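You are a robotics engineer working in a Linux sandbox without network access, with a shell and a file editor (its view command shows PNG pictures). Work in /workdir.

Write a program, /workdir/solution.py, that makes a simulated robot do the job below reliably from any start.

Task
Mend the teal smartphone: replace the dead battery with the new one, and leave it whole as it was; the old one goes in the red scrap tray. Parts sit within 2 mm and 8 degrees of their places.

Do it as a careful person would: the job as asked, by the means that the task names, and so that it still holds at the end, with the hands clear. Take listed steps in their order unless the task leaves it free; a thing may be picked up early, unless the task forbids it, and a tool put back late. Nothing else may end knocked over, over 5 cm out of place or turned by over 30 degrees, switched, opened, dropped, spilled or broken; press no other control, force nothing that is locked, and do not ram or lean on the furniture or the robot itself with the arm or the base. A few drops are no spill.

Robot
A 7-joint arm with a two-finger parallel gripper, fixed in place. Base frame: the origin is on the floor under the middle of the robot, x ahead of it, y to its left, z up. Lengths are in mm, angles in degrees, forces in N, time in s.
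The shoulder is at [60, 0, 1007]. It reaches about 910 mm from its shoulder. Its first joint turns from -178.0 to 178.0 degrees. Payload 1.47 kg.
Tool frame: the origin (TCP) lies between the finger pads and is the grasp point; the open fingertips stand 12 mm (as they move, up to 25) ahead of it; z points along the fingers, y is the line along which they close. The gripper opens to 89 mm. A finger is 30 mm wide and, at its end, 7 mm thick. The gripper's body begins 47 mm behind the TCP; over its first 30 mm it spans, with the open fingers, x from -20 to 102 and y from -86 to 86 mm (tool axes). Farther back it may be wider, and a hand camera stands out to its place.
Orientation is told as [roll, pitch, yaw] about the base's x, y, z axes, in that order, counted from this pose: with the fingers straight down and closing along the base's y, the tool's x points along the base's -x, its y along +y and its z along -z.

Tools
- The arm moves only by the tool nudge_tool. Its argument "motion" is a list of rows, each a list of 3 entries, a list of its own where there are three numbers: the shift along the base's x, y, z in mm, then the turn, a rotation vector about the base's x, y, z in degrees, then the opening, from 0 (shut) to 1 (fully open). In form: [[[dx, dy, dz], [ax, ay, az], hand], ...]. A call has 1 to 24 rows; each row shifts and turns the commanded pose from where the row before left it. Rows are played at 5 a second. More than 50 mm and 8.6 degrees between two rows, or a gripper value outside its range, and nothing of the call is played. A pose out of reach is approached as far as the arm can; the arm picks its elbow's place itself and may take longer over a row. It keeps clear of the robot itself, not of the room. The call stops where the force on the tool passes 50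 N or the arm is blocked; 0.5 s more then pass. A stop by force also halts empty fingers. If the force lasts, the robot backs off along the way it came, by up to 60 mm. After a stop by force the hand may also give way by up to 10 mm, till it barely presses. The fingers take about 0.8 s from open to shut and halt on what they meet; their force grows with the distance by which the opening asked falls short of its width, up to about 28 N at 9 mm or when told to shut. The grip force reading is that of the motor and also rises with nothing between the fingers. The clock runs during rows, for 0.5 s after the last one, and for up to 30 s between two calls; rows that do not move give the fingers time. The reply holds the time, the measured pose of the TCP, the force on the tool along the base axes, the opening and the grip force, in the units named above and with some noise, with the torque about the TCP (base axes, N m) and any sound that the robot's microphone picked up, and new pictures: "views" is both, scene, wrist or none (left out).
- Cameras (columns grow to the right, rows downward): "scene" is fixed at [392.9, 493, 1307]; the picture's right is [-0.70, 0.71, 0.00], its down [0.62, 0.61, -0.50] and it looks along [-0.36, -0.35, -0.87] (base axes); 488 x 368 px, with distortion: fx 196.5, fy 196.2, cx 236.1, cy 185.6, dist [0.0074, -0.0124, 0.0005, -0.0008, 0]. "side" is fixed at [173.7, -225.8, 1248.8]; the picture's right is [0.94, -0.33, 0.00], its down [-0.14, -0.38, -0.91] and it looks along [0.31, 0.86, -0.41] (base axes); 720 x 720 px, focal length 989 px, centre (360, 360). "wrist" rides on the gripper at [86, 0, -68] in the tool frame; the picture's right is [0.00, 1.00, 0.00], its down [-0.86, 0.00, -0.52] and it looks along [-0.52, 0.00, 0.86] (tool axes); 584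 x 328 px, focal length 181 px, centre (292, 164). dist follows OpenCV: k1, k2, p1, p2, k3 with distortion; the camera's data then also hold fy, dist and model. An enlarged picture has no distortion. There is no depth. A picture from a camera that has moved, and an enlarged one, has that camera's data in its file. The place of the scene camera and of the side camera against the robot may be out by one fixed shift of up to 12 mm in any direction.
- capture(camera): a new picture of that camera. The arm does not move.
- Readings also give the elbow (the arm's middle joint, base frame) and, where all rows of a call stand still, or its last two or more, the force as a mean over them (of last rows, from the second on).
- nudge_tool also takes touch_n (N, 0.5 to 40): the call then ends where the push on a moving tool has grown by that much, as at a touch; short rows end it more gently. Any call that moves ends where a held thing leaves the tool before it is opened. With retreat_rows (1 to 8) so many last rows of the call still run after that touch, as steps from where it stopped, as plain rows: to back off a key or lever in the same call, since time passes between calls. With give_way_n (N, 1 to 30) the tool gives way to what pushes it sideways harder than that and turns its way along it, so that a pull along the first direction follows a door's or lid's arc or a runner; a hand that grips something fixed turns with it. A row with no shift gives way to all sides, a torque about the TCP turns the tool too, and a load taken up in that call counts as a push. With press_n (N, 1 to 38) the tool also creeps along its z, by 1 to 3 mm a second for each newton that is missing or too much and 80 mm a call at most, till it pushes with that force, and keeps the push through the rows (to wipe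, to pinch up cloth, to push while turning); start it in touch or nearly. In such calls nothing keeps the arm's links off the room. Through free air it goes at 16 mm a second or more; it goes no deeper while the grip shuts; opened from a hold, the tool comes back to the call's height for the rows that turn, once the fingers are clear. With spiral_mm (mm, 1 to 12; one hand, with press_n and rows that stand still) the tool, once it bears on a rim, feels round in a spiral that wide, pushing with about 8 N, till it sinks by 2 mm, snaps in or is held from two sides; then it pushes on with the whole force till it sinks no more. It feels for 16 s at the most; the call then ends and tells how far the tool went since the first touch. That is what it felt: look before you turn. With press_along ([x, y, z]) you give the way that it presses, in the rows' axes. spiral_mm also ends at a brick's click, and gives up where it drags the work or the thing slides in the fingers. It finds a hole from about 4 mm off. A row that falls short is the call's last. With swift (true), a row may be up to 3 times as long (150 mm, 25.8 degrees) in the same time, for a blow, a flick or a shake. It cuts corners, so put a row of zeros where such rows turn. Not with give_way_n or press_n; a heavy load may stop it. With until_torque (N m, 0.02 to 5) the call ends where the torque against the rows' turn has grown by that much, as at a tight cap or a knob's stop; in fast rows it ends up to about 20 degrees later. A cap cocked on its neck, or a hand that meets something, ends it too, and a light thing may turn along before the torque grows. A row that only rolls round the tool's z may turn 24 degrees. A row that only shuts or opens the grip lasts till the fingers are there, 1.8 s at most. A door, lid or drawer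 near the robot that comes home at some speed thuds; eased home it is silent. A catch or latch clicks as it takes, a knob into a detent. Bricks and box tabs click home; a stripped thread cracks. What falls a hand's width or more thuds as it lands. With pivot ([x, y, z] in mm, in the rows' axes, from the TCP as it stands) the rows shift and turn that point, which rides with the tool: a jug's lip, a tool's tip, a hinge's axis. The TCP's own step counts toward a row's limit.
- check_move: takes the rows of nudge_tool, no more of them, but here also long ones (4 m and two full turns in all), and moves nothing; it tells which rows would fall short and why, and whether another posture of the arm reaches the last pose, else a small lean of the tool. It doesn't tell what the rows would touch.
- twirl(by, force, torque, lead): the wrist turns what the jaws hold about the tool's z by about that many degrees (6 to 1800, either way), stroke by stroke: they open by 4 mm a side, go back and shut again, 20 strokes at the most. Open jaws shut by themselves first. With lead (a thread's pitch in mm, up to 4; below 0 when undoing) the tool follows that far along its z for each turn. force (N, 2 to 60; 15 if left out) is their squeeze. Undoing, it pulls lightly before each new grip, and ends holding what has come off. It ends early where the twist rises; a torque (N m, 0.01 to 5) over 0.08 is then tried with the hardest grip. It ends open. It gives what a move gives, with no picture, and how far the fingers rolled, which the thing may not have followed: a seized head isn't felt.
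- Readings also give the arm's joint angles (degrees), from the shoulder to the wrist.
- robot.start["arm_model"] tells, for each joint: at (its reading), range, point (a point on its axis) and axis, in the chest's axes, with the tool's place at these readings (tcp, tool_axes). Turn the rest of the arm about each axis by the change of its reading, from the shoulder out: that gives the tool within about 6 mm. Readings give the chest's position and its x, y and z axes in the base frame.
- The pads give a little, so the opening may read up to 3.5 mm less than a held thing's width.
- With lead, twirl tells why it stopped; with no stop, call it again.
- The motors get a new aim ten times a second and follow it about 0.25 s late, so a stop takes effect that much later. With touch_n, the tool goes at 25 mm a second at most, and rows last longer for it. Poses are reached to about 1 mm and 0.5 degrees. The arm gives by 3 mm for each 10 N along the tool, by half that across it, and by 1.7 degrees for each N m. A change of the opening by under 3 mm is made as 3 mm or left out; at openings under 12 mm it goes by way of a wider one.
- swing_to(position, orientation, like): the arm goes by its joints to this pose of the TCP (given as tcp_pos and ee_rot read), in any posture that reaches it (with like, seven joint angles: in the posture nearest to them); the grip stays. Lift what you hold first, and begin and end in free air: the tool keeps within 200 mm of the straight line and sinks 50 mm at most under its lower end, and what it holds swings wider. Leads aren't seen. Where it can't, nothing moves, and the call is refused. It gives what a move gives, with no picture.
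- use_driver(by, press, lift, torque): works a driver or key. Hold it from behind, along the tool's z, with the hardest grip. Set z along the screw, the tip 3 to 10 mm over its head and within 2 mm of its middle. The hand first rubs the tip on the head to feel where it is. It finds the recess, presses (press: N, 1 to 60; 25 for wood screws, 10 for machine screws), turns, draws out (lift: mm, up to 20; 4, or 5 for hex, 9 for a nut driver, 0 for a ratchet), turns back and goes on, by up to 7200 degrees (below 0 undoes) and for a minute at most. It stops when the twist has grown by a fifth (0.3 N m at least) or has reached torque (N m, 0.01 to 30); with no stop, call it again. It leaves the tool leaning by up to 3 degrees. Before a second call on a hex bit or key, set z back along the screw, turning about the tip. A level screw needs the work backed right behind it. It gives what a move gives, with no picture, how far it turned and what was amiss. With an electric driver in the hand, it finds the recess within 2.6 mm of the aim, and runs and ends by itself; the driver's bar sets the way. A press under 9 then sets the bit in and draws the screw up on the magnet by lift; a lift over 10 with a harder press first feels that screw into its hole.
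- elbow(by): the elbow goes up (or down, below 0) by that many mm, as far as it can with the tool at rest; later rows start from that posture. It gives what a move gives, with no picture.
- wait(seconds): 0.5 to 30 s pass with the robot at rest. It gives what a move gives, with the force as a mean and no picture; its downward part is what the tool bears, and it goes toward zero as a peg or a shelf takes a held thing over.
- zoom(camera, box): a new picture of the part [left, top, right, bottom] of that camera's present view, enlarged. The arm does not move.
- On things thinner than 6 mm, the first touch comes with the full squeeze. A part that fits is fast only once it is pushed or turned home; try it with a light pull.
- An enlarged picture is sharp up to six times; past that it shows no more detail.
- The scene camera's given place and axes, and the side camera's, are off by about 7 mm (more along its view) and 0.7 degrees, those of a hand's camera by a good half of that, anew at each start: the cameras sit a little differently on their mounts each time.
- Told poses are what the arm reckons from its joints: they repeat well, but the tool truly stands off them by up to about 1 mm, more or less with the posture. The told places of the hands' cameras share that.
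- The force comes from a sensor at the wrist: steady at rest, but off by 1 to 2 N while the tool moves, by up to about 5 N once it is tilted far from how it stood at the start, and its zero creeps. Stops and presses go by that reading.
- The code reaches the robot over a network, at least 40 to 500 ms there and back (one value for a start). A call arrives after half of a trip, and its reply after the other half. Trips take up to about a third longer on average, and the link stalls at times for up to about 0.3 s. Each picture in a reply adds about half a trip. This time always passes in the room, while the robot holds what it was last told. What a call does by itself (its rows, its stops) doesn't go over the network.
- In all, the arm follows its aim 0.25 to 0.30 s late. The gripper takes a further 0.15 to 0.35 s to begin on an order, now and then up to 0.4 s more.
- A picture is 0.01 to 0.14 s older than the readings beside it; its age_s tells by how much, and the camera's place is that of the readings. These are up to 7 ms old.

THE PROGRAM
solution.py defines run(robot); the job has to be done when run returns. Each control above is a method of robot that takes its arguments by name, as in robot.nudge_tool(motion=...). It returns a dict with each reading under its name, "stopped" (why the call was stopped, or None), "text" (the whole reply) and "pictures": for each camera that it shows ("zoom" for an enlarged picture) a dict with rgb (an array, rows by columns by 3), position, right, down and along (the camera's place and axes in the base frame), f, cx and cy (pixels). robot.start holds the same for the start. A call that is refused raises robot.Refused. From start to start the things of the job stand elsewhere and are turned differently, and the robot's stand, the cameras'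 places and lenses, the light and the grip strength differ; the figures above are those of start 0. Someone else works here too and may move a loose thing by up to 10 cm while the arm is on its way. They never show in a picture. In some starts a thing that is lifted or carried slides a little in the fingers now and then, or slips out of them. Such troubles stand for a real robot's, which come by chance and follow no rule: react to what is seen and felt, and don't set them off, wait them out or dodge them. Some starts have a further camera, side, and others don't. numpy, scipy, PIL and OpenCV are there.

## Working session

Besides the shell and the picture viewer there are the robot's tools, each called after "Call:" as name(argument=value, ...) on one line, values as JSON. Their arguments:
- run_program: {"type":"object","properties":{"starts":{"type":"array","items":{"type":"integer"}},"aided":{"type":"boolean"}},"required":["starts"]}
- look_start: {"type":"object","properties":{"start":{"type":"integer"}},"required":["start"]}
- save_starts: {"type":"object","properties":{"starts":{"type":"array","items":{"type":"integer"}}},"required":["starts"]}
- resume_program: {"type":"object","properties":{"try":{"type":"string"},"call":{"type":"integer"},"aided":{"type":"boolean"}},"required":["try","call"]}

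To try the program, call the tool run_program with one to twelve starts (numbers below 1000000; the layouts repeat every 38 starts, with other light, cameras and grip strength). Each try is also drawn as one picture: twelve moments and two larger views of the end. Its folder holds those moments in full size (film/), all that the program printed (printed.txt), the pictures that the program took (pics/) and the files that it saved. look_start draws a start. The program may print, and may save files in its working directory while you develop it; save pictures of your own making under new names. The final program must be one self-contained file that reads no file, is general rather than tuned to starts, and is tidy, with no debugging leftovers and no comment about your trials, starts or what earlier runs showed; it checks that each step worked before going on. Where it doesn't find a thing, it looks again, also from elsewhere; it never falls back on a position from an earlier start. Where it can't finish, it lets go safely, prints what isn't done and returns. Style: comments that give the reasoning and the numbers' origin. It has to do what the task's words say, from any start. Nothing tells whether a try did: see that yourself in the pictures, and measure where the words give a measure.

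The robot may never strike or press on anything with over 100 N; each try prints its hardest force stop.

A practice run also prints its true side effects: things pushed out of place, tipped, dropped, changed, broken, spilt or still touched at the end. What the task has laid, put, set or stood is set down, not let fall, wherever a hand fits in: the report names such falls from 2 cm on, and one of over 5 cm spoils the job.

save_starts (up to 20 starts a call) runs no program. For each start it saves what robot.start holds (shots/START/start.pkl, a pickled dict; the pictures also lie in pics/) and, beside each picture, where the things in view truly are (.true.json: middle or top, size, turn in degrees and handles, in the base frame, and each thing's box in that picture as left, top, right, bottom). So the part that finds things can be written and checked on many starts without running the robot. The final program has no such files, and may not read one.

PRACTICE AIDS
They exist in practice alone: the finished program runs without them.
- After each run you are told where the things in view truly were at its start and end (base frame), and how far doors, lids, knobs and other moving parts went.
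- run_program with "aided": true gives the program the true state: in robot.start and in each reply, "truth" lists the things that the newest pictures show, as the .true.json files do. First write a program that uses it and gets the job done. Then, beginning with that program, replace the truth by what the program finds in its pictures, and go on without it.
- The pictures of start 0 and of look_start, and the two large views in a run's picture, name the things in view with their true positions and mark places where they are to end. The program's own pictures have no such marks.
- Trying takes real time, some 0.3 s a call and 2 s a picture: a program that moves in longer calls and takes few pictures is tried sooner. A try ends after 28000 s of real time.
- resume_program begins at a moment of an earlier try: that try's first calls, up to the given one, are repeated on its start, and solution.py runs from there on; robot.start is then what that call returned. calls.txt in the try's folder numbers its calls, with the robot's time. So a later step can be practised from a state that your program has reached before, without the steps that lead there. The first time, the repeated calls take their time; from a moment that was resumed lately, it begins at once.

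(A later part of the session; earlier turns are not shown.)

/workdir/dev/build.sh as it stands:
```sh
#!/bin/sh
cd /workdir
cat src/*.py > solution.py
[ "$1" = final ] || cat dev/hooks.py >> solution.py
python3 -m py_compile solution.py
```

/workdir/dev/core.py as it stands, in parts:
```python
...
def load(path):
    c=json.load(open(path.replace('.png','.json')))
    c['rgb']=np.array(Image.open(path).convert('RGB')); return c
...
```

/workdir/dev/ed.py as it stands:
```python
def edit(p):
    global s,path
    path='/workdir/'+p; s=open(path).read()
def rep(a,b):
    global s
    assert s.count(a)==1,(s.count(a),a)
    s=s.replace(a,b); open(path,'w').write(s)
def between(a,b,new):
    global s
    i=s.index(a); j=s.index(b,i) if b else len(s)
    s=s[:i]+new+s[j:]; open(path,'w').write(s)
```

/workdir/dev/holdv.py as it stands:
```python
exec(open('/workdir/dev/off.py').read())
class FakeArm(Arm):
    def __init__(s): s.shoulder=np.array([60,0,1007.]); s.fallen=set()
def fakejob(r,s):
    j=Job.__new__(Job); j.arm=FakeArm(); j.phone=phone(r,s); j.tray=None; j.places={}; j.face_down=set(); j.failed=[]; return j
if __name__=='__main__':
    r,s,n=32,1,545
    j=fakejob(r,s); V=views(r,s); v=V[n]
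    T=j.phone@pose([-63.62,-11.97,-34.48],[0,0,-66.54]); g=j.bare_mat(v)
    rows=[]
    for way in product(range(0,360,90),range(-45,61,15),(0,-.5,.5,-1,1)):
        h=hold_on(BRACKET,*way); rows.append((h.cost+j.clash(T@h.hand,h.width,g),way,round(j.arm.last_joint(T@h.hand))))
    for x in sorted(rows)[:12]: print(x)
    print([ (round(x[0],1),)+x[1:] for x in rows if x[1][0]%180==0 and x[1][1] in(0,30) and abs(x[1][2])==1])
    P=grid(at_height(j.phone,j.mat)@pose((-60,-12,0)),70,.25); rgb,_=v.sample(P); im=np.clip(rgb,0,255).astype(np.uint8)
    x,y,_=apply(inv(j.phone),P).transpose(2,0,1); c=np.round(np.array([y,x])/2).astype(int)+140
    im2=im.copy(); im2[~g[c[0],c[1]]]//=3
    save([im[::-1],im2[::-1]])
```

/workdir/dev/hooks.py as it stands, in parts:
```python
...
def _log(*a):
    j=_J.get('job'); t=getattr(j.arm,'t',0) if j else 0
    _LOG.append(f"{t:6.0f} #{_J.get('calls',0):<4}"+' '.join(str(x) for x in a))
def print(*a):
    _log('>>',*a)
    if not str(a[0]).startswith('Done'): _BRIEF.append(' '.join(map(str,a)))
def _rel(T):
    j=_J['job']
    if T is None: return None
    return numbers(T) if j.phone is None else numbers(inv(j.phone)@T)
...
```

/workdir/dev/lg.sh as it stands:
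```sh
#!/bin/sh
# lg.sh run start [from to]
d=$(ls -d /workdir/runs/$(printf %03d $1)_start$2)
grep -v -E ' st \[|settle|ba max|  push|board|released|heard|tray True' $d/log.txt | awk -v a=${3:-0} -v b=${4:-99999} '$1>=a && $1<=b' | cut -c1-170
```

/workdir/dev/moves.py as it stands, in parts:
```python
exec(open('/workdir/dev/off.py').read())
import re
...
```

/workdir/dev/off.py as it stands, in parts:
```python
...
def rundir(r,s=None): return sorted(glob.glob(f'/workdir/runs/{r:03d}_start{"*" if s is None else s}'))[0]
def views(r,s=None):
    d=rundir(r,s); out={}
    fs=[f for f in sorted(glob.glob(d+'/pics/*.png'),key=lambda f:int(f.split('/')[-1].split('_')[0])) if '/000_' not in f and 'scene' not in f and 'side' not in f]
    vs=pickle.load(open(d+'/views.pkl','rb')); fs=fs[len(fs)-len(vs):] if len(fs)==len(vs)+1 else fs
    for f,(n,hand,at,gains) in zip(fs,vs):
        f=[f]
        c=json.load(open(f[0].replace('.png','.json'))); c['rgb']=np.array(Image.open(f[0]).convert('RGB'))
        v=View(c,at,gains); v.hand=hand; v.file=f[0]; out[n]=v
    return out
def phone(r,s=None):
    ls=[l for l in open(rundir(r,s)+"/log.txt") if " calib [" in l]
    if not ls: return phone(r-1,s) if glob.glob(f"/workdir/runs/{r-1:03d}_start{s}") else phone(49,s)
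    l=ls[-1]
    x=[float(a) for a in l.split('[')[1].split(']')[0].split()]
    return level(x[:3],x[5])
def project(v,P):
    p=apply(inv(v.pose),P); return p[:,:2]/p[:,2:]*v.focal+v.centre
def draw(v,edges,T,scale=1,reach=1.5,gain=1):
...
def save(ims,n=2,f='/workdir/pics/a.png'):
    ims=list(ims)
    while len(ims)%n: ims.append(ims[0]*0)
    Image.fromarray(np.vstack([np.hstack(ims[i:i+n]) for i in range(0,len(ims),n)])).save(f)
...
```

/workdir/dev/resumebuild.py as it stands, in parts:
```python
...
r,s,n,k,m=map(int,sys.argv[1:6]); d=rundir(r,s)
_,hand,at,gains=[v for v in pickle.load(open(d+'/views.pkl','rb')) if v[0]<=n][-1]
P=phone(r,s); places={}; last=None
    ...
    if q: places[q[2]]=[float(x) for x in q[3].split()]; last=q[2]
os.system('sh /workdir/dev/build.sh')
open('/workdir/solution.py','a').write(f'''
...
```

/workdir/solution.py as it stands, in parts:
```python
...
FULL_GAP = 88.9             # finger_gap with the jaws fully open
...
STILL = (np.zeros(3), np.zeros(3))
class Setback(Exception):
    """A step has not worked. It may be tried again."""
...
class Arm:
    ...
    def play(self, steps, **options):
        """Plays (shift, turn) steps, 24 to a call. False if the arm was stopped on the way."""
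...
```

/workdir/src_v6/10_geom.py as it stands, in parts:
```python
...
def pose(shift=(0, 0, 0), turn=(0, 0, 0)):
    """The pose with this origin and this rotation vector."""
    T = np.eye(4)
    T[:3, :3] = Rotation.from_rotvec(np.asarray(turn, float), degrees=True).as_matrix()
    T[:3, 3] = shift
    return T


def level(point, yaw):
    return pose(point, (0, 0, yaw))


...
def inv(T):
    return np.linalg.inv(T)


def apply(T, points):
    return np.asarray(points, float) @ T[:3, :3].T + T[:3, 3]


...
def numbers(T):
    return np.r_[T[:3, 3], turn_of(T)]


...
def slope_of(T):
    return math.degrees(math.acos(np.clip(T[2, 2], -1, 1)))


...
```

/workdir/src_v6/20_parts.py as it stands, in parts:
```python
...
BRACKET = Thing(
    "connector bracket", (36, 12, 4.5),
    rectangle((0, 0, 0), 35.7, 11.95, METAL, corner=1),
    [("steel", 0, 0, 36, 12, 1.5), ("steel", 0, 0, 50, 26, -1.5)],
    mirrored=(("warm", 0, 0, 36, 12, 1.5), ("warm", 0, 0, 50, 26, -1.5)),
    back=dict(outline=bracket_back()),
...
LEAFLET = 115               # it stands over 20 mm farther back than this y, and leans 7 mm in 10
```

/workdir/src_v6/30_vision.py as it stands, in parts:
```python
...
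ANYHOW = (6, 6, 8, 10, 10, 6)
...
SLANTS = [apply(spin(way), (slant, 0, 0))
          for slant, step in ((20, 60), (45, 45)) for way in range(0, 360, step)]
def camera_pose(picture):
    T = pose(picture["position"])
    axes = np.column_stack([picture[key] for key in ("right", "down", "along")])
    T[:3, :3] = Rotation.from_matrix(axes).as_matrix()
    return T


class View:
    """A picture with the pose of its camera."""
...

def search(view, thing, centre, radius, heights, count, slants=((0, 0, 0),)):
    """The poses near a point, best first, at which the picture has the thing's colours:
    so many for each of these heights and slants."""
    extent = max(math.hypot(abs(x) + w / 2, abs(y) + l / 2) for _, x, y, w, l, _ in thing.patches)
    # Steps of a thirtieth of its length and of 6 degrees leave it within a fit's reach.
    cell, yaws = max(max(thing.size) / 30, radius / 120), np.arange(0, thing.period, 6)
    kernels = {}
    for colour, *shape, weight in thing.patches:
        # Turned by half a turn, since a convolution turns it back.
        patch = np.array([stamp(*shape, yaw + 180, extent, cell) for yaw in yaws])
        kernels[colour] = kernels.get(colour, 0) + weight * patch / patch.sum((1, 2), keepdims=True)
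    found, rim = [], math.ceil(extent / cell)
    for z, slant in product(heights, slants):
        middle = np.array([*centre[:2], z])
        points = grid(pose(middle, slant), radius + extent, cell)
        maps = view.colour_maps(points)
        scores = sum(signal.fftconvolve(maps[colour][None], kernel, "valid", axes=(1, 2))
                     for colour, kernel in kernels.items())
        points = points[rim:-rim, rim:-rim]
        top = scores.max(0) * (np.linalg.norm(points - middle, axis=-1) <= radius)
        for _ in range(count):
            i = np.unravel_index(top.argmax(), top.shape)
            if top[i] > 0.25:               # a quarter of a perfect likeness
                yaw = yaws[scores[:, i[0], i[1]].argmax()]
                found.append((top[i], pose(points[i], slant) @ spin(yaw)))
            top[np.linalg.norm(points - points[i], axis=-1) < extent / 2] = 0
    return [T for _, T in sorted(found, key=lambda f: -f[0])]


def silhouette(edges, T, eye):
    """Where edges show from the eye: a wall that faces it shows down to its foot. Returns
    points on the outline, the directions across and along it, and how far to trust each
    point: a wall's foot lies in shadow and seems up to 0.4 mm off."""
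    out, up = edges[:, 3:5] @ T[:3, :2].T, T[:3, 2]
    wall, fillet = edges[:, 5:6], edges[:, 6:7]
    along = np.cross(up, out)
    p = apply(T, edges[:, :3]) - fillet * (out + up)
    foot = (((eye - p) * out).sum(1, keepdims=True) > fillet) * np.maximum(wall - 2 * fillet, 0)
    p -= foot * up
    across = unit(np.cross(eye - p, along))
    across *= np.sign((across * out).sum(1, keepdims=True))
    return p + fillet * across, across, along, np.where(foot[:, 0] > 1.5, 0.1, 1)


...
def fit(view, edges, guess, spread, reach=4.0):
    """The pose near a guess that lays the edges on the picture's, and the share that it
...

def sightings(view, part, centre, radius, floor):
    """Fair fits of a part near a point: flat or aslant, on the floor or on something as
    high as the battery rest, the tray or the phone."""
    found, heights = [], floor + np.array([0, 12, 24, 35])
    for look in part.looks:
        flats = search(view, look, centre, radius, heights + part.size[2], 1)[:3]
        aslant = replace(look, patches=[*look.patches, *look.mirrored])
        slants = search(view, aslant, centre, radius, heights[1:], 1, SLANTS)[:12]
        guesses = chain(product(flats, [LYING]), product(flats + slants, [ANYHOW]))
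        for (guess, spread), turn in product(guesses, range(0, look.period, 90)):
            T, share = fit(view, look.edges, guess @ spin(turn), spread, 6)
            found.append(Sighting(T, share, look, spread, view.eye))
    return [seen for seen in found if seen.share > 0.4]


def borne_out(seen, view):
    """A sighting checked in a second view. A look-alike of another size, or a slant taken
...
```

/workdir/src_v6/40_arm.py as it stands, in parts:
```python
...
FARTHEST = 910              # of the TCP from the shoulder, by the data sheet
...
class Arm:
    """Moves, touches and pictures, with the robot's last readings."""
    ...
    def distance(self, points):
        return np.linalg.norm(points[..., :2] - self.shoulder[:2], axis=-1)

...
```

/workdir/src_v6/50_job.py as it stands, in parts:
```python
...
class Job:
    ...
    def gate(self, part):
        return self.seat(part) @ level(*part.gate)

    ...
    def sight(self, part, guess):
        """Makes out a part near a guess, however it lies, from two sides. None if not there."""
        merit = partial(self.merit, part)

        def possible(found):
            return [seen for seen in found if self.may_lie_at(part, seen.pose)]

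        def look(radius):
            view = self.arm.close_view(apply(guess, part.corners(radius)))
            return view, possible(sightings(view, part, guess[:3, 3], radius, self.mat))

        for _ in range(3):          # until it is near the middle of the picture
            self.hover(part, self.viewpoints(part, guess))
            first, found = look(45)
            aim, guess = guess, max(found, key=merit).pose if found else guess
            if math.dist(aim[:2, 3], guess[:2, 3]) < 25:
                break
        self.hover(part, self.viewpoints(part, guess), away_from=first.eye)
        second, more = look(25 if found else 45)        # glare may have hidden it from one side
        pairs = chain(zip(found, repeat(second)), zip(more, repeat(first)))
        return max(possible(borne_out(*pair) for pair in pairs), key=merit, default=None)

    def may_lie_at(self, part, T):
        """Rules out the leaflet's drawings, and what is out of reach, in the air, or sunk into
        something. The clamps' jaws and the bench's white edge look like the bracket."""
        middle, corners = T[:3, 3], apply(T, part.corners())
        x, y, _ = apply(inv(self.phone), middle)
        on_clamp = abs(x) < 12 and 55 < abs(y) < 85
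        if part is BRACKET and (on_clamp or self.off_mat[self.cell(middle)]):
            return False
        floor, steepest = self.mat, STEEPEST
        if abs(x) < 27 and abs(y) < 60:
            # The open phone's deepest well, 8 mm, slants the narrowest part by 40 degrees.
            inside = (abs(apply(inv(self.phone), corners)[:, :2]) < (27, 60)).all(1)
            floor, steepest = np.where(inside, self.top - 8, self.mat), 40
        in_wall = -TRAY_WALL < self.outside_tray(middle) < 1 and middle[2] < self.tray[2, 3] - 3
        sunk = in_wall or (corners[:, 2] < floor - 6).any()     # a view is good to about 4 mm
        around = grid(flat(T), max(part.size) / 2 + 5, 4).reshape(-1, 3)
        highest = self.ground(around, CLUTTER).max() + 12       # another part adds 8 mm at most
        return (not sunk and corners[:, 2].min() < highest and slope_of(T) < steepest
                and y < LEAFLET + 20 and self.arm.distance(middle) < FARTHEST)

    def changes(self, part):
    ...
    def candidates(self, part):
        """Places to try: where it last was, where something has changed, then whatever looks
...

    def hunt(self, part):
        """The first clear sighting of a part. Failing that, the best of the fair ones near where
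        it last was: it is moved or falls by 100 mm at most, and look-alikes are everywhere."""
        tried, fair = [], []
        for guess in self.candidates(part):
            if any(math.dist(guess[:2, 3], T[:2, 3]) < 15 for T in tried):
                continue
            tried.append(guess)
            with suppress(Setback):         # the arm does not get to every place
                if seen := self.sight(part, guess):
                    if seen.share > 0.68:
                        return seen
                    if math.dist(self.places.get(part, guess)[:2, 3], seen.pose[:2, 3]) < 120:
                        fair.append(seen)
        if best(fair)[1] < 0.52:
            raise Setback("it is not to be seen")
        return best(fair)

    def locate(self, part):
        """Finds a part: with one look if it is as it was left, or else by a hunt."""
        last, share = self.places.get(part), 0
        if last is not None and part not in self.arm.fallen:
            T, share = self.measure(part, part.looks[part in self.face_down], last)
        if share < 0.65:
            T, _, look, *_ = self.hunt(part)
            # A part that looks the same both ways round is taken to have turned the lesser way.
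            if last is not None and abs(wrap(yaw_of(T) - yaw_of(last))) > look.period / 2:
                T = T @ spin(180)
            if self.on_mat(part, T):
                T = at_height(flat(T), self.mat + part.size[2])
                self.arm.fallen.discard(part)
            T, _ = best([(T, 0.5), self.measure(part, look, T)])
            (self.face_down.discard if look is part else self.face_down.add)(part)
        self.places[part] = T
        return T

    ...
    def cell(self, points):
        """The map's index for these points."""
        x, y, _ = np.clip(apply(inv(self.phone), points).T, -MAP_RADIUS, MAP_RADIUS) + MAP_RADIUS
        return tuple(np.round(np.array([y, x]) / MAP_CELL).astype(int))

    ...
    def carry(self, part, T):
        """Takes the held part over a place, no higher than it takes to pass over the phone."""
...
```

```bash
cd /workdir && cat > dev/b5026.py <<'E'
exec(open('/workdir/dev/off.py').read())
V=views(62,5026); v=V[max(V)]
c=json.load(open(v.file.replace('.png','.json'))); C=inv(camera_pose(c))@v.pose
gains=pickle.load(open(rundir(62,5026)+'/views.pkl','rb'))[-1][3]; P=phone(62,5026)
def pic(n):
    f=glob.glob(f'/workdir/runs/061_start5026/pics/{n}_*.png')[0]
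    c=json.load(open(f.replace('.png','.json'))); c['rgb']=np.array(Image.open(f).convert('RGB'))
    return View(c,camera_pose(c)@C,gains)
E
cat > /tmp/t.py <<'E'
exec(open('/workdir/dev/b5026.py').read())
G=P@level((-0.7,36,0.3),-87); ims=[]
for n in (482,484,496,498):
    w=pic(n)
    T,q=fit(w,BRACKET.edges,G,ANYHOW,3); print(n,numbers(inv(P)@T),q)
    found=sightings(w,BRACKET,G[:3,3],45,P[2,3]-39)
    for s in sorted(found,key=lambda s:-s.share)[:3]: print('    ',numbers(inv(P)@s.pose),round(s.share,2),s.look is BRACKET)
    print('  guesses',[numbers(inv(P)@g)[[0,1,2,5]].round().tolist() for g in search(w,BRACKET,G[:3,3],45,P[2,3]-39+4.5+np.array([0,12,24,35]),1)])
    im,off,st=draw(w,BRACKET.edges,T,3); c=project(w,T[None,:3,3])[0]*3
    ims.append(cv2.getRectSubPix(im,(560,480),tuple(map(float,c))))
save(ims,2)
E
python3 /tmp/t.py
```

```text
482 [  3.38  34.46   7.81  -0.11  -6.48 -87.66] 0.631578947368421
     [  3.77  64.79   0.28 -12.2    5.42   2.47] 1.0 True
     [  3.27  65.47  -1.83 -10.62  11.19   4.84] 0.92 True
     [ 2.98 65.75 -2.71 -9.89 12.96  5.4 ] 0.92 True
  guesses [[1.0, 68.0, -10.0, -3.0], [-1.0, 72.0, -23.0, -3.0], [-3.0, 76.0, -35.0, -3.0], [4.0, 65.0, 0.0, -3.0]]
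484 [ -0.03  34.52   1.65  -3.34  -4.3  -87.13] 0.7368421052631579
     [-0.23 68.04  3.28 28.39  4.09 -1.04] 0.89 True
     [-0.26 68.04  3.92 29.52  2.2  -0.49] 0.89 True
     [-0.28 68.03  2.69 27.8   3.89 -0.98] 0.89 True
  guesses [[-1.0, 68.0, 0.0, 3.0], [1.0, 68.0, -10.0, -3.0], [4.0, 68.0, -23.0, -3.0], [-5.0, 67.0, -35.0, 3.0]]
496 [  0.01  34.75   1.71  -5.36  -3.96 -87.22] 0.7631578947368421
     [-0.42 68.74  2.87 21.54 -1.16  0.37] 1.0 True
     [-0.36 68.77  3.35 22.38  1.   -0.32] 0.95 True
     [-0.28 68.73  2.95 22.66  2.88 -0.9 ] 0.95 True
  guesses [[-1.0, 68.0, -10.0, 3.0], [0.0, 69.0, 0.0, -3.0], [4.0, 67.0, -23.0, -3.0], [-5.0, 66.0, -35.0, 3.0]]
498 [  3.96  35.29   8.74  -0.38  -5.66 -87.78] 0.6578947368421053
     [  3.81  65.91  -0.61 -11.61   5.55   1.95] 1.0 True
     [  3.35  66.34  -2.33 -10.26  10.19   3.49] 1.0 True
     [  4.18  65.57   0.71 -13.18   3.57   1.39] 0.97 True
  guesses [[2.0, 69.0, -10.0, -3.0], [5.0, 66.0, 0.0, -3.0], [-1.0, 72.0, -23.0, -3.0], [-3.0, 74.0, -35.0, -3.0]]
```

```bash
cd /workdir && cat > /tmp/t.py <<'E'
exec(open('/workdir/dev/b5026.py').read())
import inspect
src=open('/workdir/src/30_vision.py').read(); s=src[src.index('def search'):src.index('def silhouette')].replace('return [T for _, T in sorted','return [(round(float(_),2),T) for _, T in sorted').replace('def search','def search2'); exec(s)
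G=P@level((-0.7,36,0.3),-87)
for n in (482,484,496,498,502):
    w=pic(n); print(n)
    for z in (0,12,24,35):
        r=search2(w,BRACKET,G[:3,3],45,[P[2,3]-39+4.5+z],4)
        print('   ',[(q,numbers(inv(P)@g)[[0,1,2,5]].round().astype(int).tolist()) for q,g in r])
E
python3 /tmp/t.py; cat dev/edge.py | head -40; cat dev/edgebuild.sh; cat dev/drops.py | head -40
```

```text
482
    [(0.81, [-3, 76, -35, -3]), (0.73, [-18, 77, -35, -3]), (0.68, [-2, 53, -35, 3]), (0.66, [-13, 30, -35, 93])]
    [(0.83, [-1, 72, -23, -3]), (0.66, [2, 50, -23, 3]), (0.66, [-8, 32, -23, 93]), (0.65, [-15, 72, -23, -3])]
    [(0.84, [1, 68, -10, -3]), (0.74, [-4, 34, -10, 93]), (0.73, [3, 48, -10, 3]), (0.51, [-14, 69, -10, -3])]
    [(0.79, [4, 65, 0, -3]), (0.76, [1, 34, 0, 87]), (0.62, [9, 46, 0, 3]), (0.44, [0, 20, 0, 87])]
484
    [(0.81, [-5, 67, -35, 3]), (0.74, [9, 68, -35, 3]), (0.61, [1, 17, -35, 87]), (0.61, [9, 41, -35, 3])]
    [(0.84, [4, 68, -23, -3]), (0.65, [-11, 68, -23, 3]), (0.64, [6, 43, -23, 3]), (0.63, [1, 22, -23, 93])]
    [(0.87, [1, 68, -10, -3]), (0.69, [0, 32, -10, 93]), (0.66, [5, 45, -10, 3]), (0.54, [-14, 67, -10, 3])]
    [(0.87, [-1, 68, 0, 3]), (0.72, [0, 33, 0, 93]), (0.62, [3, 48, 0, 3]), (0.48, [29, 5, 0, 105])]
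496
    [(0.8, [-5, 66, -35, 3]), (0.73, [9, 67, -35, 3]), (0.61, [2, 15, -35, 87]), (0.6, [10, 40, -35, 3])]
    [(0.82, [4, 67, -23, -3]), (0.65, [-10, 67, -23, -3]), (0.63, [1, 21, -23, 87]), (0.61, [7, 42, -23, 3])]
    [(0.87, [-1, 68, -10, 3]), (0.68, [0, 30, -10, 93]), (0.67, [5, 45, -10, 3]), (0.55, [14, 67, -10, -3])]
    [(0.84, [0, 69, 0, -3]), (0.74, [0, 33, 0, 93]), (0.62, [3, 48, 0, 3]), (0.45, [1, 19, 0, 93])]
498
    [(0.8, [-3, 74, -35, -3]), (0.73, [-18, 75, -35, -3]), (0.64, [-2, 51, -35, 3]), (0.63, [-14, 27, -35, 93])]
    [(0.84, [-1, 72, -23, -3]), (0.66, [-1, 50, -23, 3]), (0.65, [-8, 30, -23, 93]), (0.64, [-15, 72, -23, -3])]
    [(0.86, [2, 69, -10, -3]), (0.71, [-3, 35, -10, 87]), (0.67, [2, 49, -10, -3]), (0.55, [-13, 68, -10, 3])]
    [(0.84, [5, 66, 0, -3]), (0.76, [1, 34, 0, 87]), (0.63, [9, 47, 0, 3]), (0.47, [0, 20, 0, 87])]
502
    [(0.79, [-7, 69, -35, -3]), (0.71, [-21, 70, -35, 3]), (0.67, [-8, 43, -35, 3]), (0.62, [-18, 20, -35, 93])]
    [(0.84, [-2, 68, -23, -3]), (0.66, [-17, 69, -23, -3]), (0.65, [-3, 44, -23, 3]), (0.63, [-13, 24, -23, 93])]
    [(0.87, [-1, 68, -10, -3]), (0.71, [-6, 31, -10, 93]), (0.71, [1, 46, -10, 3]), (0.54, [14, 67, -10, -3])]
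    [(0.88, [5, 67, 0, 3]), (0.75, [1, 34, 0, 87]), (0.64, [6, 48, 0, 3]), (0.46, [0, 20, 0, 87])]

# ===== practice only: drop the bracket on the phone or at its edge; stop once it is parked =====
import random
_E={'done':False}
_take=Job.take
def _t(self,part):
    _take(self,part)
    if part is BRACKET and not _E['done']:
        _E['done']=True
        rng=random.Random(str(self.robot.start['joint angles'])+SEED)
        if rng.random()<EDGE: x,y,yaw=rng.choice((-1,-1,1))*rng.uniform(26,40),rng.uniform(-30,40),rng.choice((-90,-90,-90,rng.uniform(-90,30)))
        else: x,y,yaw=rng.uniform(-20,20),rng.uniform(-20,40),rng.uniform(-90,0)
        self.carry(part,self.phone@level((x,y,0),yaw))
        _log('DROP',_rel(self.arm.hand@self.grip).round()); _BRIEF.append(f'[drop {x:.0f} {y:.0f} {yaw:.0f}]')
        self.robot.nudge_tool(motion=[[[0,0,0],[0,0,0],min(1,(self.arm.width+8)/FULL_GAP)]]*3)
        self.arm.play([STILL]*3)
Job.take=_t
_persist=Job.persist
def _ps(self,what,*a):
    if 'battery' in what or 'refit' in what: return True
    return _persist(self,what,*a)
Job.persist=_ps
#!/bin/sh
cd /workdir
cat src/*.py dev/hooks.py > solution.py
echo "SEED='$1'; EDGE=$2" >> solution.py
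cat dev/edge.py >> solution.py
python3 -m py_compile solution.py

# ===== practice only: let go of parts on the way, to see how they land =====
import random, json
def _truth(part):
    key={'cover':'smartphone cover'}.get(part.name,part.name)
    return _J.get('truth',{}).get(key)
def _drop_on_way(job,part,T,rng):
    arm=job.arm; z=job.top+CARRY+part.size[2]
    arm.rise(arm.hand[2,3]+z-(arm.hand@job.grip)[2,3],20)
    goal=at_height(T,z)@inv(job.grip); play=arm.play; got=[]
    arm.play=lambda steps,**o: got.extend(steps) or True
    arm.move(goal,25); del arm.play
    k=rng.randrange(0,len(got)-1); op=(part.size[0]+5)/FULL_GAP
    rows=[[list(map(float,d)),list(map(float,w)),0.0 if i<k else op] for i,(d,w) in enumerate(got)][:k+4]
    arm.held=None; arm.opening=op
    arm.note(job.robot.nudge_tool(motion=rows[:24]))
    job.places[part]=at_height(flat(arm.hand@job.grip),job.heights(part)[0])
    return k,len(got)
def _run(robot):
    job=Job(robot); arm=job.arm
    rng=random.Random(str(robot.start['joint angles'])+SEED)
    job.persist('find',job.find_phone); job.persist('cal',job.calibrate)
    job.see_tray(job.look_out(0)); out=[]
    for part in (COVER,COIL,BRACKET,DEAD_BATTERY,NEW_BATTERY):
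        try:
            spot=job.tray_spot(part) if part is DEAD_BATTERY else job.seat(part) if part is NEW_BATTERY else job.free_spot(part)
            job.locate(part); job.take(part)
            back=part in (COVER,COIL,BRACKET) and rng.random()<.4
            if back: job.carry(part,spot); spot=job.seat(part)
            k=_drop_on_way(job,part,spot,rng)
            arm.rise(job.top+HOVER); arm.set_gap(FULL_GAP); _J['truth']={}
            ns=[]
            for i in range(2): job.look_out(i); ns.append(_J['calls'])
            t=_truth(part)
            if t:
                G=level(t['centre'],yaw_of(job.phone)); job.hover(G); arm.close_view(apply(G,[(x,y,0) for x in (-55,55) for y in (-55,55)])); ns.append(_J['calls'])
                job.places[part]=level(t['centre'],t['yaw'])
                _log('DROP',part.name,back,k,apply(inv(job.phone),t['centre']).round(),t['yaw'],t['tilt'],t['foot_top_z'])
            out.append((part.name,back,t,ns))
        except Setback as e: _log('fail',part.name,e); 
```

```bash
cd /workdir && cat dev/twoview.py; cat dev/ed.py; nproc; for r in 049 050 051 052 053 054 055 056 058; do echo -n "$r: "; cat runs/${r}_start*/log.txt | grep -c " sight connector"; done; sh dev/lg.sh 58 132 | grep -E "sight|DROP|>> S|HOLD"
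```

```text
exec(open('/workdir/dev/holdv.py').read().split("if __name__")[0])
import re
PARTS={p.name:p for p in (COVER,COIL,BRACKET,DEAD_BATTERY,NEW_BATTERY)}
def cases(runs,name):
    for r in runs:
        for d in sorted(glob.glob(f'/workdir/runs/{r:03d}_start*')):
            s=int(d.split('start')[-1])
            for l in open(d+'/log.txt'):
                if f' sight {name} [' in l and 'T[' in l:
                    n=int(l.split('#')[1].split()[0]); x=np.array(l.split('[')[1].split(']')[0].split(),float)
                    yield r,s,n,x,l[l.index('T['):].strip()
if __name__=='__main__':
    name=sys.argv[1]; part=PARTS[name]; last=None
    for r,s,n,x,tr in cases([int(a) for a in sys.argv[2:]],name):
        if last!=(r,s): V=views(r,s); j=fakejob(r,s); last=(r,s)
        ks=[k for k in V if k<=n][-2:]; a,b=V[ks[0]],V[ks[1]]; c=apply(j.phone,x[:3])
        f=[borne_out(q,b) for q in sightings(a,part,c,30,j.mat)]+[borne_out(q,a) for q in sightings(b,part,c,25,j.mat)]
        if not f: print(r,s,n,'none',tr); continue
        m=partial(j.merit,part); w=max(f,key=m)
        print(r,s,n,numbers(inv(j.phone)@w.pose).round(1),'DOWN' if w.look is not part else 'up','q%.2f'%w.share,['%.2f'%max([m(q) for q in f if q.look is l],default=0) for l in part.looks],tr)
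def edit(p):
    global s,path
    path='/workdir/'+p; s=open(path).read()
def rep(a,b):
    global s
    assert s.count(a)==1,(s.count(a),a)
    s=s.replace(a,b); open(path,'w').write(s)
def between(a,b,new):
    global s
    i=s.index(a); j=s.index(b,i) if b else len(s)
    s=s[:i]+new+s[j:]; open(path,'w').write(s)
2
049: 28
050: 86
051: 3
052: 169
053: 100
054: 49
055: 52
056: 39
058: 16
   163 #121 DROP connector bracket out [ 27.  27.  10.   0.   0. -90.]
   168 #124 >> Setback (take out the connector bracket): it slipped out of the fingers
   204 #140 sight connector bracket [ 71.7  31.  -34.8  -0.1   0.1  71.8] q0.99 m0.74  n 269 T[72, 31, -37] y-108 t0
   302 #199 sight new battery [-113.2 -113.2  -22.2   -0.1    0.1  -31.1] q0.99 m0.99  n 371 T[-110, -108, -25] y-31 t0
   411 #274 >> Setback (refit the connector bracket): the fingers do not close on it
   458 #295 sight connector bracket [ 81.2 -49.3 -34.9   0.    0.   70. ] q1.00 m0.75  n 282 T[81, -49, -37] y-110 t0
```

```bash
cd /workdir && python3 - <<'E'
exec(open('/workdir/dev/ed.py').read())
edit('src/30_vision.py')
between('def sightings(','        guesses = chain(','''def sightings(view, part, centre, radius, floor, possible):
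    """Fair fits of a part near a point: flat or aslant, on the floor or on something as
    high as the battery rest, the tray or the phone. A look-alike may match its colours
    better than it does itself, so the runners-up at possible places are fitted too."""
    found, heights = [], floor + np.array([0, 12, 24, 35])
    for look in part.looks:
        aslant = replace(look, patches=[*look.patches, *look.mirrored])
        flats = search(view, look, centre, radius, heights + part.size[2], 3)
        slants = search(view, aslant, centre, radius, heights[1:], 2, SLANTS)
        flats, slants = [*filter(possible, flats)][:5], [*filter(possible, slants)][:12]
''')
edit('src/50_job.py')
rep('''        merit = partial(self.merit, part)

''','''        merit, place = partial(self.merit, part), partial(self.may_be_at, part)

''')
rep("sightings(view, part, guess[:3, 3], radius, self.mat))","sightings(view, part, guess[:3, 3], radius, self.mat, place))")
between('    def may_lie_at(','        floor, steepest = self.mat','''    def may_be_at(self, part, T):
        """Rules out places: on the leaflet, out of reach, or in the phone's body by more than
        a guess is off. The clamps' jaws and the bench's white edge look like the bracket."""
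        middle = T[:3, 3]
        x, y, z = apply(inv(self.phone), middle)
        on_clamp = abs(x) < 12 and 55 < abs(y) < 85
        if part is BRACKET and (on_clamp or self.off_mat[self.cell(middle)]):
            return False
        buried = abs(x) < 27 and abs(y) < 60 and z < -16
        return not buried and y < LEAFLET + 20 and self.arm.distance(middle) < FARTHEST

    def may_lie_at(self, part, T):
        """Also rules out poses that are too steep, in the air, or sunk into something."""
        middle, corners = T[:3, 3], apply(T, part.corners())
        x, y, _ = apply(inv(self.phone), middle)
''')
rep('''        return (not sunk and corners[:, 2].min() < highest and slope_of(T) < steepest
                and y < LEAFLET + 20 and self.arm.distance(middle) < FARTHEST)
''','''        return (self.may_be_at(part, T) and not sunk and corners[:, 2].min() < highest
                and slope_of(T) < steepest)
''')
E
sed -n '/def fakejob/,/^def [a-eg-z]/p' dev/holdv.py | head -30
```

```text
def fakejob(r,s):
    j=Job.__new__(Job); j.arm=FakeArm(); j.phone=phone(r,s); j.tray=None; j.places={}; j.face_down=set(); j.failed=[]; return j
if __name__=='__main__':
    r,s,n=32,1,545
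    j=fakejob(r,s); V=views(r,s); v=V[n]
    T=j.phone@pose([-63.62,-11.97,-34.48],[0,0,-66.54]); g=j.bare_mat(v)
    rows=[]
    for way in product(range(0,360,90),range(-45,61,15),(0,-.5,.5,-1,1)):
        h=hold_on(BRACKET,*way); rows.append((h.cost+j.clash(T@h.hand,h.width,g),way,round(j.arm.last_joint(T@h.hand))))
    for x in sorted(rows)[:12]: print(x)
    print([ (round(x[0],1),)+x[1:] for x in rows if x[1][0]%180==0 and x[1][1] in(0,30) and abs(x[1][2])==1])
    P=grid(at_height(j.phone,j.mat)@pose((-60,-12,0)),70,.25); rgb,_=v.sample(P); im=np.clip(rgb,0,255).astype(np.uint8)
    x,y,_=apply(inv(j.phone),P).transpose(2,0,1); c=np.round(np.array([y,x])/2).astype(int)+140
    im2=im.copy(); im2[~g[c[0],c[1]]]//=3
    save([im[::-1],im2[::-1]])
```

```bash
cd /workdir && cat > dev/bench.py <<'E'
# bench.py SRCDIR OUT [every]: re-runs Job.sight on recorded pairs of views near the phone
import sys,os,re
os.environ['OMP_NUM_THREADS']='1'
exec(open('/workdir/dev/off.py').read().replace('/workdir/src/',f'/workdir/{sys.argv[1]}/'))
cv2.setNumThreads(1)
class A:
    shoulder=np.array([60,0,1007.]); distance=Arm.distance
def job(P,tray):
    j=Job.__new__(Job); j.arm=A(); j.phone=P; j.tray=tray; j.places={}; j.off_mat=np.zeros((281,281),bool); return j
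def redo(j,part,a,b,c):
    extra=(partial(j.may_be_at,part),) if hasattr(j,'may_be_at') else ()
    ok=lambda f:[s for s in f if j.may_lie_at(part,s.pose)]; m=partial(j.merit,part)
    f=ok(sightings(a,part,c,45,j.mat,*extra)); g=max(f,key=m).pose[:3,3] if f else c
    more=ok(sightings(b,part,g,25 if f else 45,j.mat,*extra))
    return max(ok(borne_out(*p) for p in chain(zip(f,repeat(b)),zip(more,repeat(a)))),key=m,default=None)
def events():
    for r in range(44,64):
        for d in sorted(glob.glob(f'/workdir/runs/{r:03d}_start*')):
            if not os.path.exists(d+'/log.txt'): continue
            s=int(d.split('start')[-1]); tray=None; seen=[]
            for l in open(d+'/log.txt'):
                if ' tray True [' in l: tray=np.array(l.split('[')[1].split(']')[0].split(),float)
                if ' sight connector bracket ' in l and 'T[' in l:
                    n=int(l.split('#')[1].split()[0]); x=np.array(l.split('[')[1].split(']')[0].split(),float)[:3]
                    t=np.array(l.split('T[')[1].split(']')[0].split(','),float)
                    if abs(x[0])<75 and abs(x[1])<100 and not any(np.linalg.norm(x-y)<12 and np.linalg.norm(t-u)<3 for y,u in seen):
                        seen.append((x,t)); yield r,s,n,x,t,tray,l[l.index('T['):].strip()
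if __name__=='__main__':
    ev=list(events()); print(len(ev),flush=True); out=open(sys.argv[2],'w'); last=None
    for r,s,n,x,t,tray,tr in ev:
        try:
            if last!=(r,s): V=views(r,s); P=phone(r,s); last=(r,s)
        except Exception as e: continue
        ks=[k for k in V if k<=n][-2:]
        if len(ks)<2: continue
        j=job(P,None if tray is None else P@pose(tray[:3],tray[3:])); t0=time.time()
        w=redo(j,BRACKET,V[ks[0]],V[ks[1]],apply(P,x))
        y=None if w is None else numbers(inv(P)@w.pose)
        print(json.dumps(dict(key=[r,s,n],x=x.tolist(),t=t.tolist(),tr=tr,y=None if w is None else y.round(1).tolist(),q=0 if w is None else round(w.share,2),down=bool(w and w.look is not BRACKET),dt=round(time.time()-t0,1))),file=out,flush=True)
E
cat > /tmp/t.py <<'E'
import sys; sys.argv=['x','src']
exec(open('/workdir/dev/bench.py').read().split("if __name__")[0]); exec(open('/workdir/dev/b5026.py').read().split('\n',1)[1])
print(len(list(events())))
for a,b in ((482,484),(496,498),(498,502),(484,496)):
    t0=time.time(); w=redo(job(P,None),BRACKET,pic(a),pic(b),apply(P,(0,26,0))); print(a,b,w and (numbers(inv(P)@w.pose),w.share,w.look is BRACKET),time.time()-t0)
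E
python3 /tmp/t.py
```

```text
187
482 484 (array([ 0.2 , 34.02,  0.23, -4.59,  5.72, 92.76]), np.float64(0.7440543752132321), True) 12.94173288345337
496 498 (array([ 0.58, 34.03,  1.34, -0.02,  0.03, 91.4 ]), np.float64(0.6726619805730671), True) 13.5660240650177
498 502 (array([ 1.55, 34.02,  2.78,  0.  ,  0.02, 89.71]), np.float64(0.7462534948521834), True) 14.746363878250122
484 496 (array([ 0.1 , 35.32,  4.47, -0.02,  0.02, 92.54]), np.float64(0.6971976195416678), True) 13.287438869476318
```

```bash
cd /workdir && (nohup python3 dev/bench.py src /tmp/new.jsonl >/tmp/new.out 2>&1 &) ; (nohup python3 dev/bench.py src_v6 /tmp/old.jsonl >/tmp/old.out 2>&1 &) ; sed -n 418,428p runs/061_start5026/calls.txt; cat > dev/resume5026.sh <<'E'
python3 - <<'F'
s=open('/workdir/dev/resumebuild.py').read()
s=s.replace("_,hand,at,gains=[v for v in pickle.load(open(d+'/views.pkl','rb')) if v[0]<=n][-1]","_,hand,at,gains=pickle.load(open(d+'/views.pkl','rb'))[-1]")
s=s.replace("os.system('sh","places={'cover':[-228,-83,-31,0,0,0],'coil plate':[-56,-122,-33,0,0,0],'dead battery':[-116,54,-30.4,0,0,-106],'new battery':[0,-12.6,-3.6,0,0,0],'connector bracket':[0,28,-34.5,0,0,-90]}; last='connector bracket'\nos.system('sh")
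import sys; sys.argv=['x','62','5026','1','7','4']; exec(s)
F
E
sh dev/resume5026.sh; tail -12 solution.py | cut -c1-200
```

```text
418 675.0 s nudge_tool
419 676.3 s nudge_tool
420 678.0 s nudge_tool
421 679.6 s nudge_tool
422 680.6 s nudge_tool
423 682.2 s nudge_tool
424 683.9 s nudge_tool
425 687.1 s nudge_tool
426 687.1 s capture
427 688.8 s nudge_tool
428 688.9 s capture
        _i0(j,rb); j.phone=np.array([[0.7088324563865654, -0.7053768842065833, 0.0, 388.78], [0.7053768842065833, 0.7088324563865654, 0.0, 615.68], [0.0, 0.0, 0.9999999999999999, 779.24], [0.0, 0.0, 0
        by={p.name:p for p in (COVER,COIL,BRACKET,DEAD_BATTERY,NEW_BATTERY)}
        j.places={p:j.seat(p) for p in (COVER,COIL,BRACKET,DEAD_BATTERY)}
        for a,x in {'cover': [-228, -83, -31, 0, 0, 0], 'coil plate': [-56, -122, -33, 0, 0, 0], 'dead battery': [-116, 54, -30.4, 0, 0, -106], 'new battery': [0, -12.6, -3.6, 0, 0, 0], 'connector bra
        j.arm.fallen.add(by['connector bracket'])
    Job.__init__=i
    _p0=Job.persist; c=[-1]
    def p(j,what,*a):
        c[0]+=1
        return _p0(j,what,*a) if 7<=c[0]<11 or what=='stand clear' else True
    Job.persist=p
    _run0(R())
```

Call:
resume_program(try="061_start5026", call=424, aided=true)

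```text
start 5026: the program ran to its end; ended at 1096 s after 265 calls; force stops 0; side effects: none; picture: runs/063_start5026/film.png
truly, at the start (base frame, mm): new battery middle [349.0, 447.0, 754.0], turned 34.0 degrees; smartphone cover middle [389.0, 615.0, 775.0], turned 45.0 degrees; red scrap tray top [261.0, 566.0, 744.0], turned -150.0 degrees; battery rest middle [353.0, 441.0, 746.0], turned 34.0 degrees
truly, at the end (base frame, mm): new battery middle [393.0, 612.0, 773.0], turned 45.0 degrees; smartphone cover middle [389.0, 615.0, 775.0], turned 45.0 degrees; dead battery middle [269.0, 571.0, 746.0], turned -61.0 degrees; red scrap tray top [261.0, 566.0, 744.0], turned -150.0 degrees; scrap tray middle [261.0, 566.0, 752.0], turned -150.0 degrees; smartphone leaflet middle [170.0, 776.0, 873.0], turned 45.0 degrees; battery rest middle [353.0, 441.0, 746.0], turned 34.0 degrees; polishing cloth middle [617.0, 866.0, 758.0], its own corners [[673.0, 854.0, 741.0], [660.0, 933.0, 751.0], [490.0, 861.0, 741.0], [632.0, 805.0, 741.0]], 24% lying open
truly, parts that move: door lever turns from 0 (shut) to 40 (open) degrees: -0 at the start, -0 to -0 on the way, -0 at the end
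 cpu 73
```

```bash
cd /workdir && sh dev/lg.sh 63 5026 | head -24 | cut -c1-170; wc -l /tmp/new.jsonl /tmp/old.jsonl
```

```text
   704 #10  sight connector bracket [-0.1 33.6 -0.1 -2.1  4.6 92. ] q0.77 m0.58  n 217 T[0, 33, -2] y-87 t5
   714 #12  measure connector bracket [ -0.5  33.8  -0.1  -4.5  -2.1 -87.9] q0.63 n 2 T[0, 33, -2] y-87 t5
   714 #13  HOLD connector bracket turn 0 [ 8. 15.] cost 4.2 slope 14
   734 #29  straddle [ 0.49 -0.28  0.75  0.05  0.03  0.02] F [0.2 0.3 0.4]
   735 #30    shut 37 36.8 [0.24 0.33 0.55]
   737 #31    shut 0 36.0 [0.23 0.3  0.69]
   738 #32  picked connector bracket [-0.35  0.44 -0.75 -0.05 -0.03 -0.02] 36.0
   738 #32  spot for connector bracket [ 80.  -92.  -34.5  -0.   -0.  -90. ]
   767 #46  sight connector bracket [ 80.7 -92.2 -35.   -0.    0.   90.2] q1.00 m0.75  n 233 T[81, -92, -37] y-90 t0
   775 #48  measure connector bracket [ 80.4 -92.2 -34.5   0.   -0.  -89.7] q1.00 n 2 T[81, -92, -37] y-90 t0
   786 #57    shut 37 36.8 [0.08 0.64 0.95]
   788 #58    shut 0 36.0 [0.06 0.61 1.05]
   789 #59  picked connector bracket [ 0.01 -0.13 -0.08 -0.2  -0.17  0.14] 36.0
   796 #64  grip connector bracket [ 0.09 -0.15 -0.05 -0.39 -0.22 -0.1 ] (0.79, 0.84, 31, 0.13) 36.0
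   825 #88  measure connector bracket [-0.4 26.5 -1.8 -0.  -0.   0.1] q0.87 n 2 T[0, 26, -4] y0 t0
   835 #95  touch -0.36 F [0.52 0.09 0.33]
   835 #95  >> Done: refit the connector bracket
   846 #106 measure coil plate [ -56.  -123.5  -33.     0.    -0.    -0. ] q0.98 n 2 T[-56, -123, -36] y0 t0
   846 #107 HOLD coil plate turn 270 [0. 0.] cost 4.0 slope 0
   866 #119 straddle [ 0.13  0.23 -1.14 -0.1  -0.14 -0.15] F [-0.2  0.4  0.6]
   867 #120   shut 51 50.8 [-0.33  0.33  0.68]
   869 #121   shut 0 50.0 [-0.32  0.35  0.74]
   870 #122 picked coil plate [-0.2   0.17  1.04  0.14 -0.1   0.05] 50.0
   870 #122 spot for coil plate [ -68. -120.  -33.    0.    0.   -0.]
   38 /tmp/new.jsonl
   40 /tmp/old.jsonl
   78 total
```

```bash
cd /workdir && cat > dev/cmp.py <<'E'
import json,sys,numpy as np
L=lambda f:{tuple(d['key']):d for d in map(json.loads,open(f))}
a,b=L('/tmp/old.jsonl'),L('/tmp/new.jsonl'); import collections; C=collections.Counter()
def cls(d):
    near=np.linalg.norm(np.subtract(d['x'],d['t'])[:2])<45
    if d['y'] is None or d['q']<0.52: return 'miss' if near else 'none'
    ok=np.linalg.norm(np.subtract(d['y'][:3],d['t'])[:2])<6
    return ('hit' if ok else 'false')+('C' if d['q']>0.68 else 'f')
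for k in a:
    if k in b:
        x,y=cls(a[k]),cls(b[k]); C[x,y]+=1
        if x!=y and len(sys.argv)>1: print(k,x,a[k]['q'],'->',y,b[k]['q'],b[k]['y'],b[k]['tr'])
print(sorted(C.items())); print('time',np.mean([a[k]['dt'] for k in a]),np.mean([b[k]['dt'] for k in b]))
E
sleep 570; python3 dev/cmp.py
```

```text
[(('falsef', 'falsef'), 3), (('hitC', 'hitC'), 23), (('miss', 'falsef'), 1), (('miss', 'hitC'), 2), (('miss', 'miss'), 6), (('none', 'falsef'), 9), (('none', 'none'), 43)]
time 10.990909090909092 11.314942528735633
```

```bash
cd /workdir && sleep 575; wc -l /tmp/new.jsonl /tmp/old.jsonl
```

```text
  133 /tmp/new.jsonl
  136 /tmp/old.jsonl
  269 total
```

```bash
cd /workdir && for i in $(seq 57); do pgrep -f dev/bench.py >/dev/null || break; sleep 10; done; wc -l /tmp/new.jsonl /tmp/old.jsonl; python3 dev/cmp.py v
```

```text
  180 /tmp/new.jsonl
  185 /tmp/old.jsonl
  365 total
(44, 58, 133) miss 0.37 -> hitC 0.81 [15.8, -49.6, 0.0, 7.3, -6.1, 88.2] T[16, -50, -3] y-92 t9
(44, 59, 181) miss 0 -> hitC 0.78 [-33.3, 35.7, -10.2, 1.6, -45.5, -1.3] T[-35, 36, -16] y0 t51
(44, 59, 346) none 0 -> falsef 0.54 [2.9, 49.8, 2.8, -0.0, 0.0, 0.1] T[-35, 36, -16] y0 t51
(44, 59, 477) none 0 -> falsef 0.56 [4.3, 49.2, 3.2, -7.4, -17.6, 3.9] T[-35, 36, -16] y0 t51
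(44, 59, 897) none 0.22 -> falsef 0.56 [10.6, -24.0, 9.5, -12.9, 16.6, 3.7] T[-35, 36, -16] y0 t51
(45, 25, 163) none 0.34 -> falsef 0.61 [6.8, 34.5, -0.2, -24.8, -19.5, 87.1] T[-34, 25, -15] y-11 t54
(45, 25, 183) none 0 -> falsef 0.57 [-54.1, 62.9, 6.7, -62.7, -27.3, 116.0] T[-34, 25, -15] y-11 t54
(45, 25, 565) none 0.3 -> falsef 0.62 [1.8, -19.0, 9.4, 5.6, -11.1, 1.6] T[-34, 25, -15] y-11 t54
(45, 25, 580) none 0 -> falsef 0.52 [2.9, 49.4, 3.2, -0.0, 0.0, -0.2] T[-34, 25, -15] y-11 t54
(45, 25, 871) miss 0.37 -> falsef 0.55 [-13.9, 55.1, -8.6, 0.0, -0.0, 90.5] T[-34, 25, -15] y-11 t54
(45, 5, 619) none 0.4 -> falsef 0.66 [2.4, -19.8, 7.4, 9.0, -8.5, 1.9] T[66, 0, -30] y163 t90
(45, 59, 467) none 0.42 -> falsef 0.52 [6.1, -22.2, -0.0, -0.3, 7.0, 0.4] T[-64, 19, -34] y91 t90
(50, 99, 267) none 0 -> falsef 0.52 [2.7, 49.4, 2.1, -0.0, -0.0, 0.2] T[-48, -10, -29] y-109 t48
(50, 99, 691) none 0 -> falsef 0.56 [2.8, 49.4, 2.3, -0.0, 0.0, 0.0] T[-48, -10, -29] y-109 t48
(52, 13, 383) none 0 -> falsef 0.52 [3.4, 48.9, 2.7, -0.0, 0.0, 0.1] T[-65, 16, -33] y-120 t90
(52, 6, 224) none 0.34 -> falsef 0.58 [3.3, 48.7, 1.9, -0.0, 0.0, 0.3] T[57, -13, -34] y-95 t90
(52, 6, 723) none 0.42 -> falsef 0.57 [3.4, 48.7, 1.5, -0.0, 0.0, 0.4] T[57, -13, -34] y-95 t90
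(53, 23, 193) none 0 -> falsef 0.52 [3.0, 49.3, 1.5, -0.0, 0.0, 0.2] T[-31, -23, -29] y-88 t180
(53, 23, 480) miss 0.3 -> falsef 0.61 [-6.7, -21.7, -1.4, -2.7, -7.2, 0.7] T[-31, -8, -29] y-89 t180
(53, 23, 834) falsef 0.56 -> none 0.26 [-3.1, -96.6, -35.8, 0.0, 0.0, -27.1] T[-31, -8, -29] y-89 t180
(56, 121, 131) none 0.32 -> hitC 0.77 [14.5, 21.9, -0.0, -0.2, 2.8, 89.3] T[14, 22, -3] y-90 t5
(56, 121, 191) falsef 0.52 -> hitC 0.71 [14.4, 22.6, 2.0, -0.0, 0.0, 90.1] T[14, 22, -3] y-90 t5
(56, 121, 304) miss 0.45 -> hitC 0.71 [15.4, 26.0, 1.9, -0.0, 0.0, 80.8] T[15, 25, -3] y-99 t5
[(('falsef', 'falsef'), 8), (('falsef', 'hitC'), 1), (('falsef', 'none'), 1), (('hitC', 'hitC'), 53), (('hitf', 'hitf'), 5), (('miss', 'falsef'), 2), (('miss', 'hitC'), 3), (('miss', 'miss'), 8), (('none', 'falsef'), 15), (('none', 'hitC'), 1), (('none', 'none'), 83)]
time 10.978918918918918 11.321111111111112
```

```bash
cd /workdir && pkill -f dev/bench.py; python3 - <<'E'
exec(open('/workdir/dev/ed.py').read())
edit('src/50_job.py')
between('    def hunt(','    def locate(','''    def hunt(self, part):
        """The first clear sighting of a part. Failing that, the best of the fair ones near where
        it last was: it is moved or falls by 100 mm at most, and look-alikes are everywhere."""

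        def promise(seen):
            """Three failed picks at a place outweigh any lead that a fair sighting can have."""
            misses = sum(math.dist(seen.pose[:2, 3], hand[:2, 3]) < 30 for hand in self.failed)
            return seen.share - 0.06 * misses

        tried, fair = [], []
        for guess in self.candidates(part):
            if any(math.dist(guess[:2, 3], T[:2, 3]) < 15 for T in tried):
                continue
            tried.append(guess)
            with suppress(Setback):         # the arm does not get to every place
                if seen := self.sight(part, guess):
                    if seen.share > 0.68:
                        return seen
                    way = math.dist(self.places.get(part, guess)[:2, 3], seen.pose[:2, 3])
                    if seen.share > 0.52 and way < 120:
                        fair.append(seen)
        if not fair:
            raise Setback("it is not to be seen")
        return max(fair, key=promise)

''')
E
cat > dev/onphone.py <<'E'

# ===== practice only: let go of the bracket over the open phone, on its way out and in =====
import random
_E={'out':False,'in':False}
_take=Job.take
def _t(self,part):
    _take(self,part)
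    way='in' if 'refit' in _J['step'] else 'out'
    if part is BRACKET and not _E[way] and self.hold.cost==0:
        _E[way]=True
        rng=random.Random(str(self.robot.start['joint angles'])+SEED+way)
        if rng.random()<.35: x,y,yaw=0,26.5,rng.uniform(-90,0)
        else: a=rng.uniform(0,2*math.pi); r=rng.uniform(0,22); x,y,yaw=r*math.cos(a),26.5+min(r*math.sin(a),8),rng.choice((-90,-90,rng.uniform(-110,-60)))
        if way=='in': self.carry(part,self.gate(part))
        self.carry(part,self.phone@level((x,y,0),yaw))
        _log('DROP',part.name,way,_rel(self.arm.hand@self.grip).round()); _BRIEF.append(f'[drop {way} {x:.0f} {y:.0f} {yaw:.0f}]')
        self.robot.nudge_tool(motion=[[[0,0,0],[0,0,0],min(1,(self.arm.width+8)/FULL_GAP)]]*3)
        self.arm.play([STILL]*3)
Job.take=_t
_persist=Job.persist
def _ps(self,what,*a):
    _J['step']=what
    if what in('refit the coil plate','refit the cover') or 'still' in what: return True
    return _persist(self,what,*a)
Job.persist=_ps
E
cat > dev/onphonebuild.sh <<'E'
#!/bin/sh
cd /workdir
cat src/*.py dev/hooks.py > solution.py
echo "SEED='$1'" >> solution.py
cat dev/onphone.py >> solution.py
python3 -m py_compile solution.py
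E
sh dev/onphonebuild.sh a
```

```text
(no output)
```

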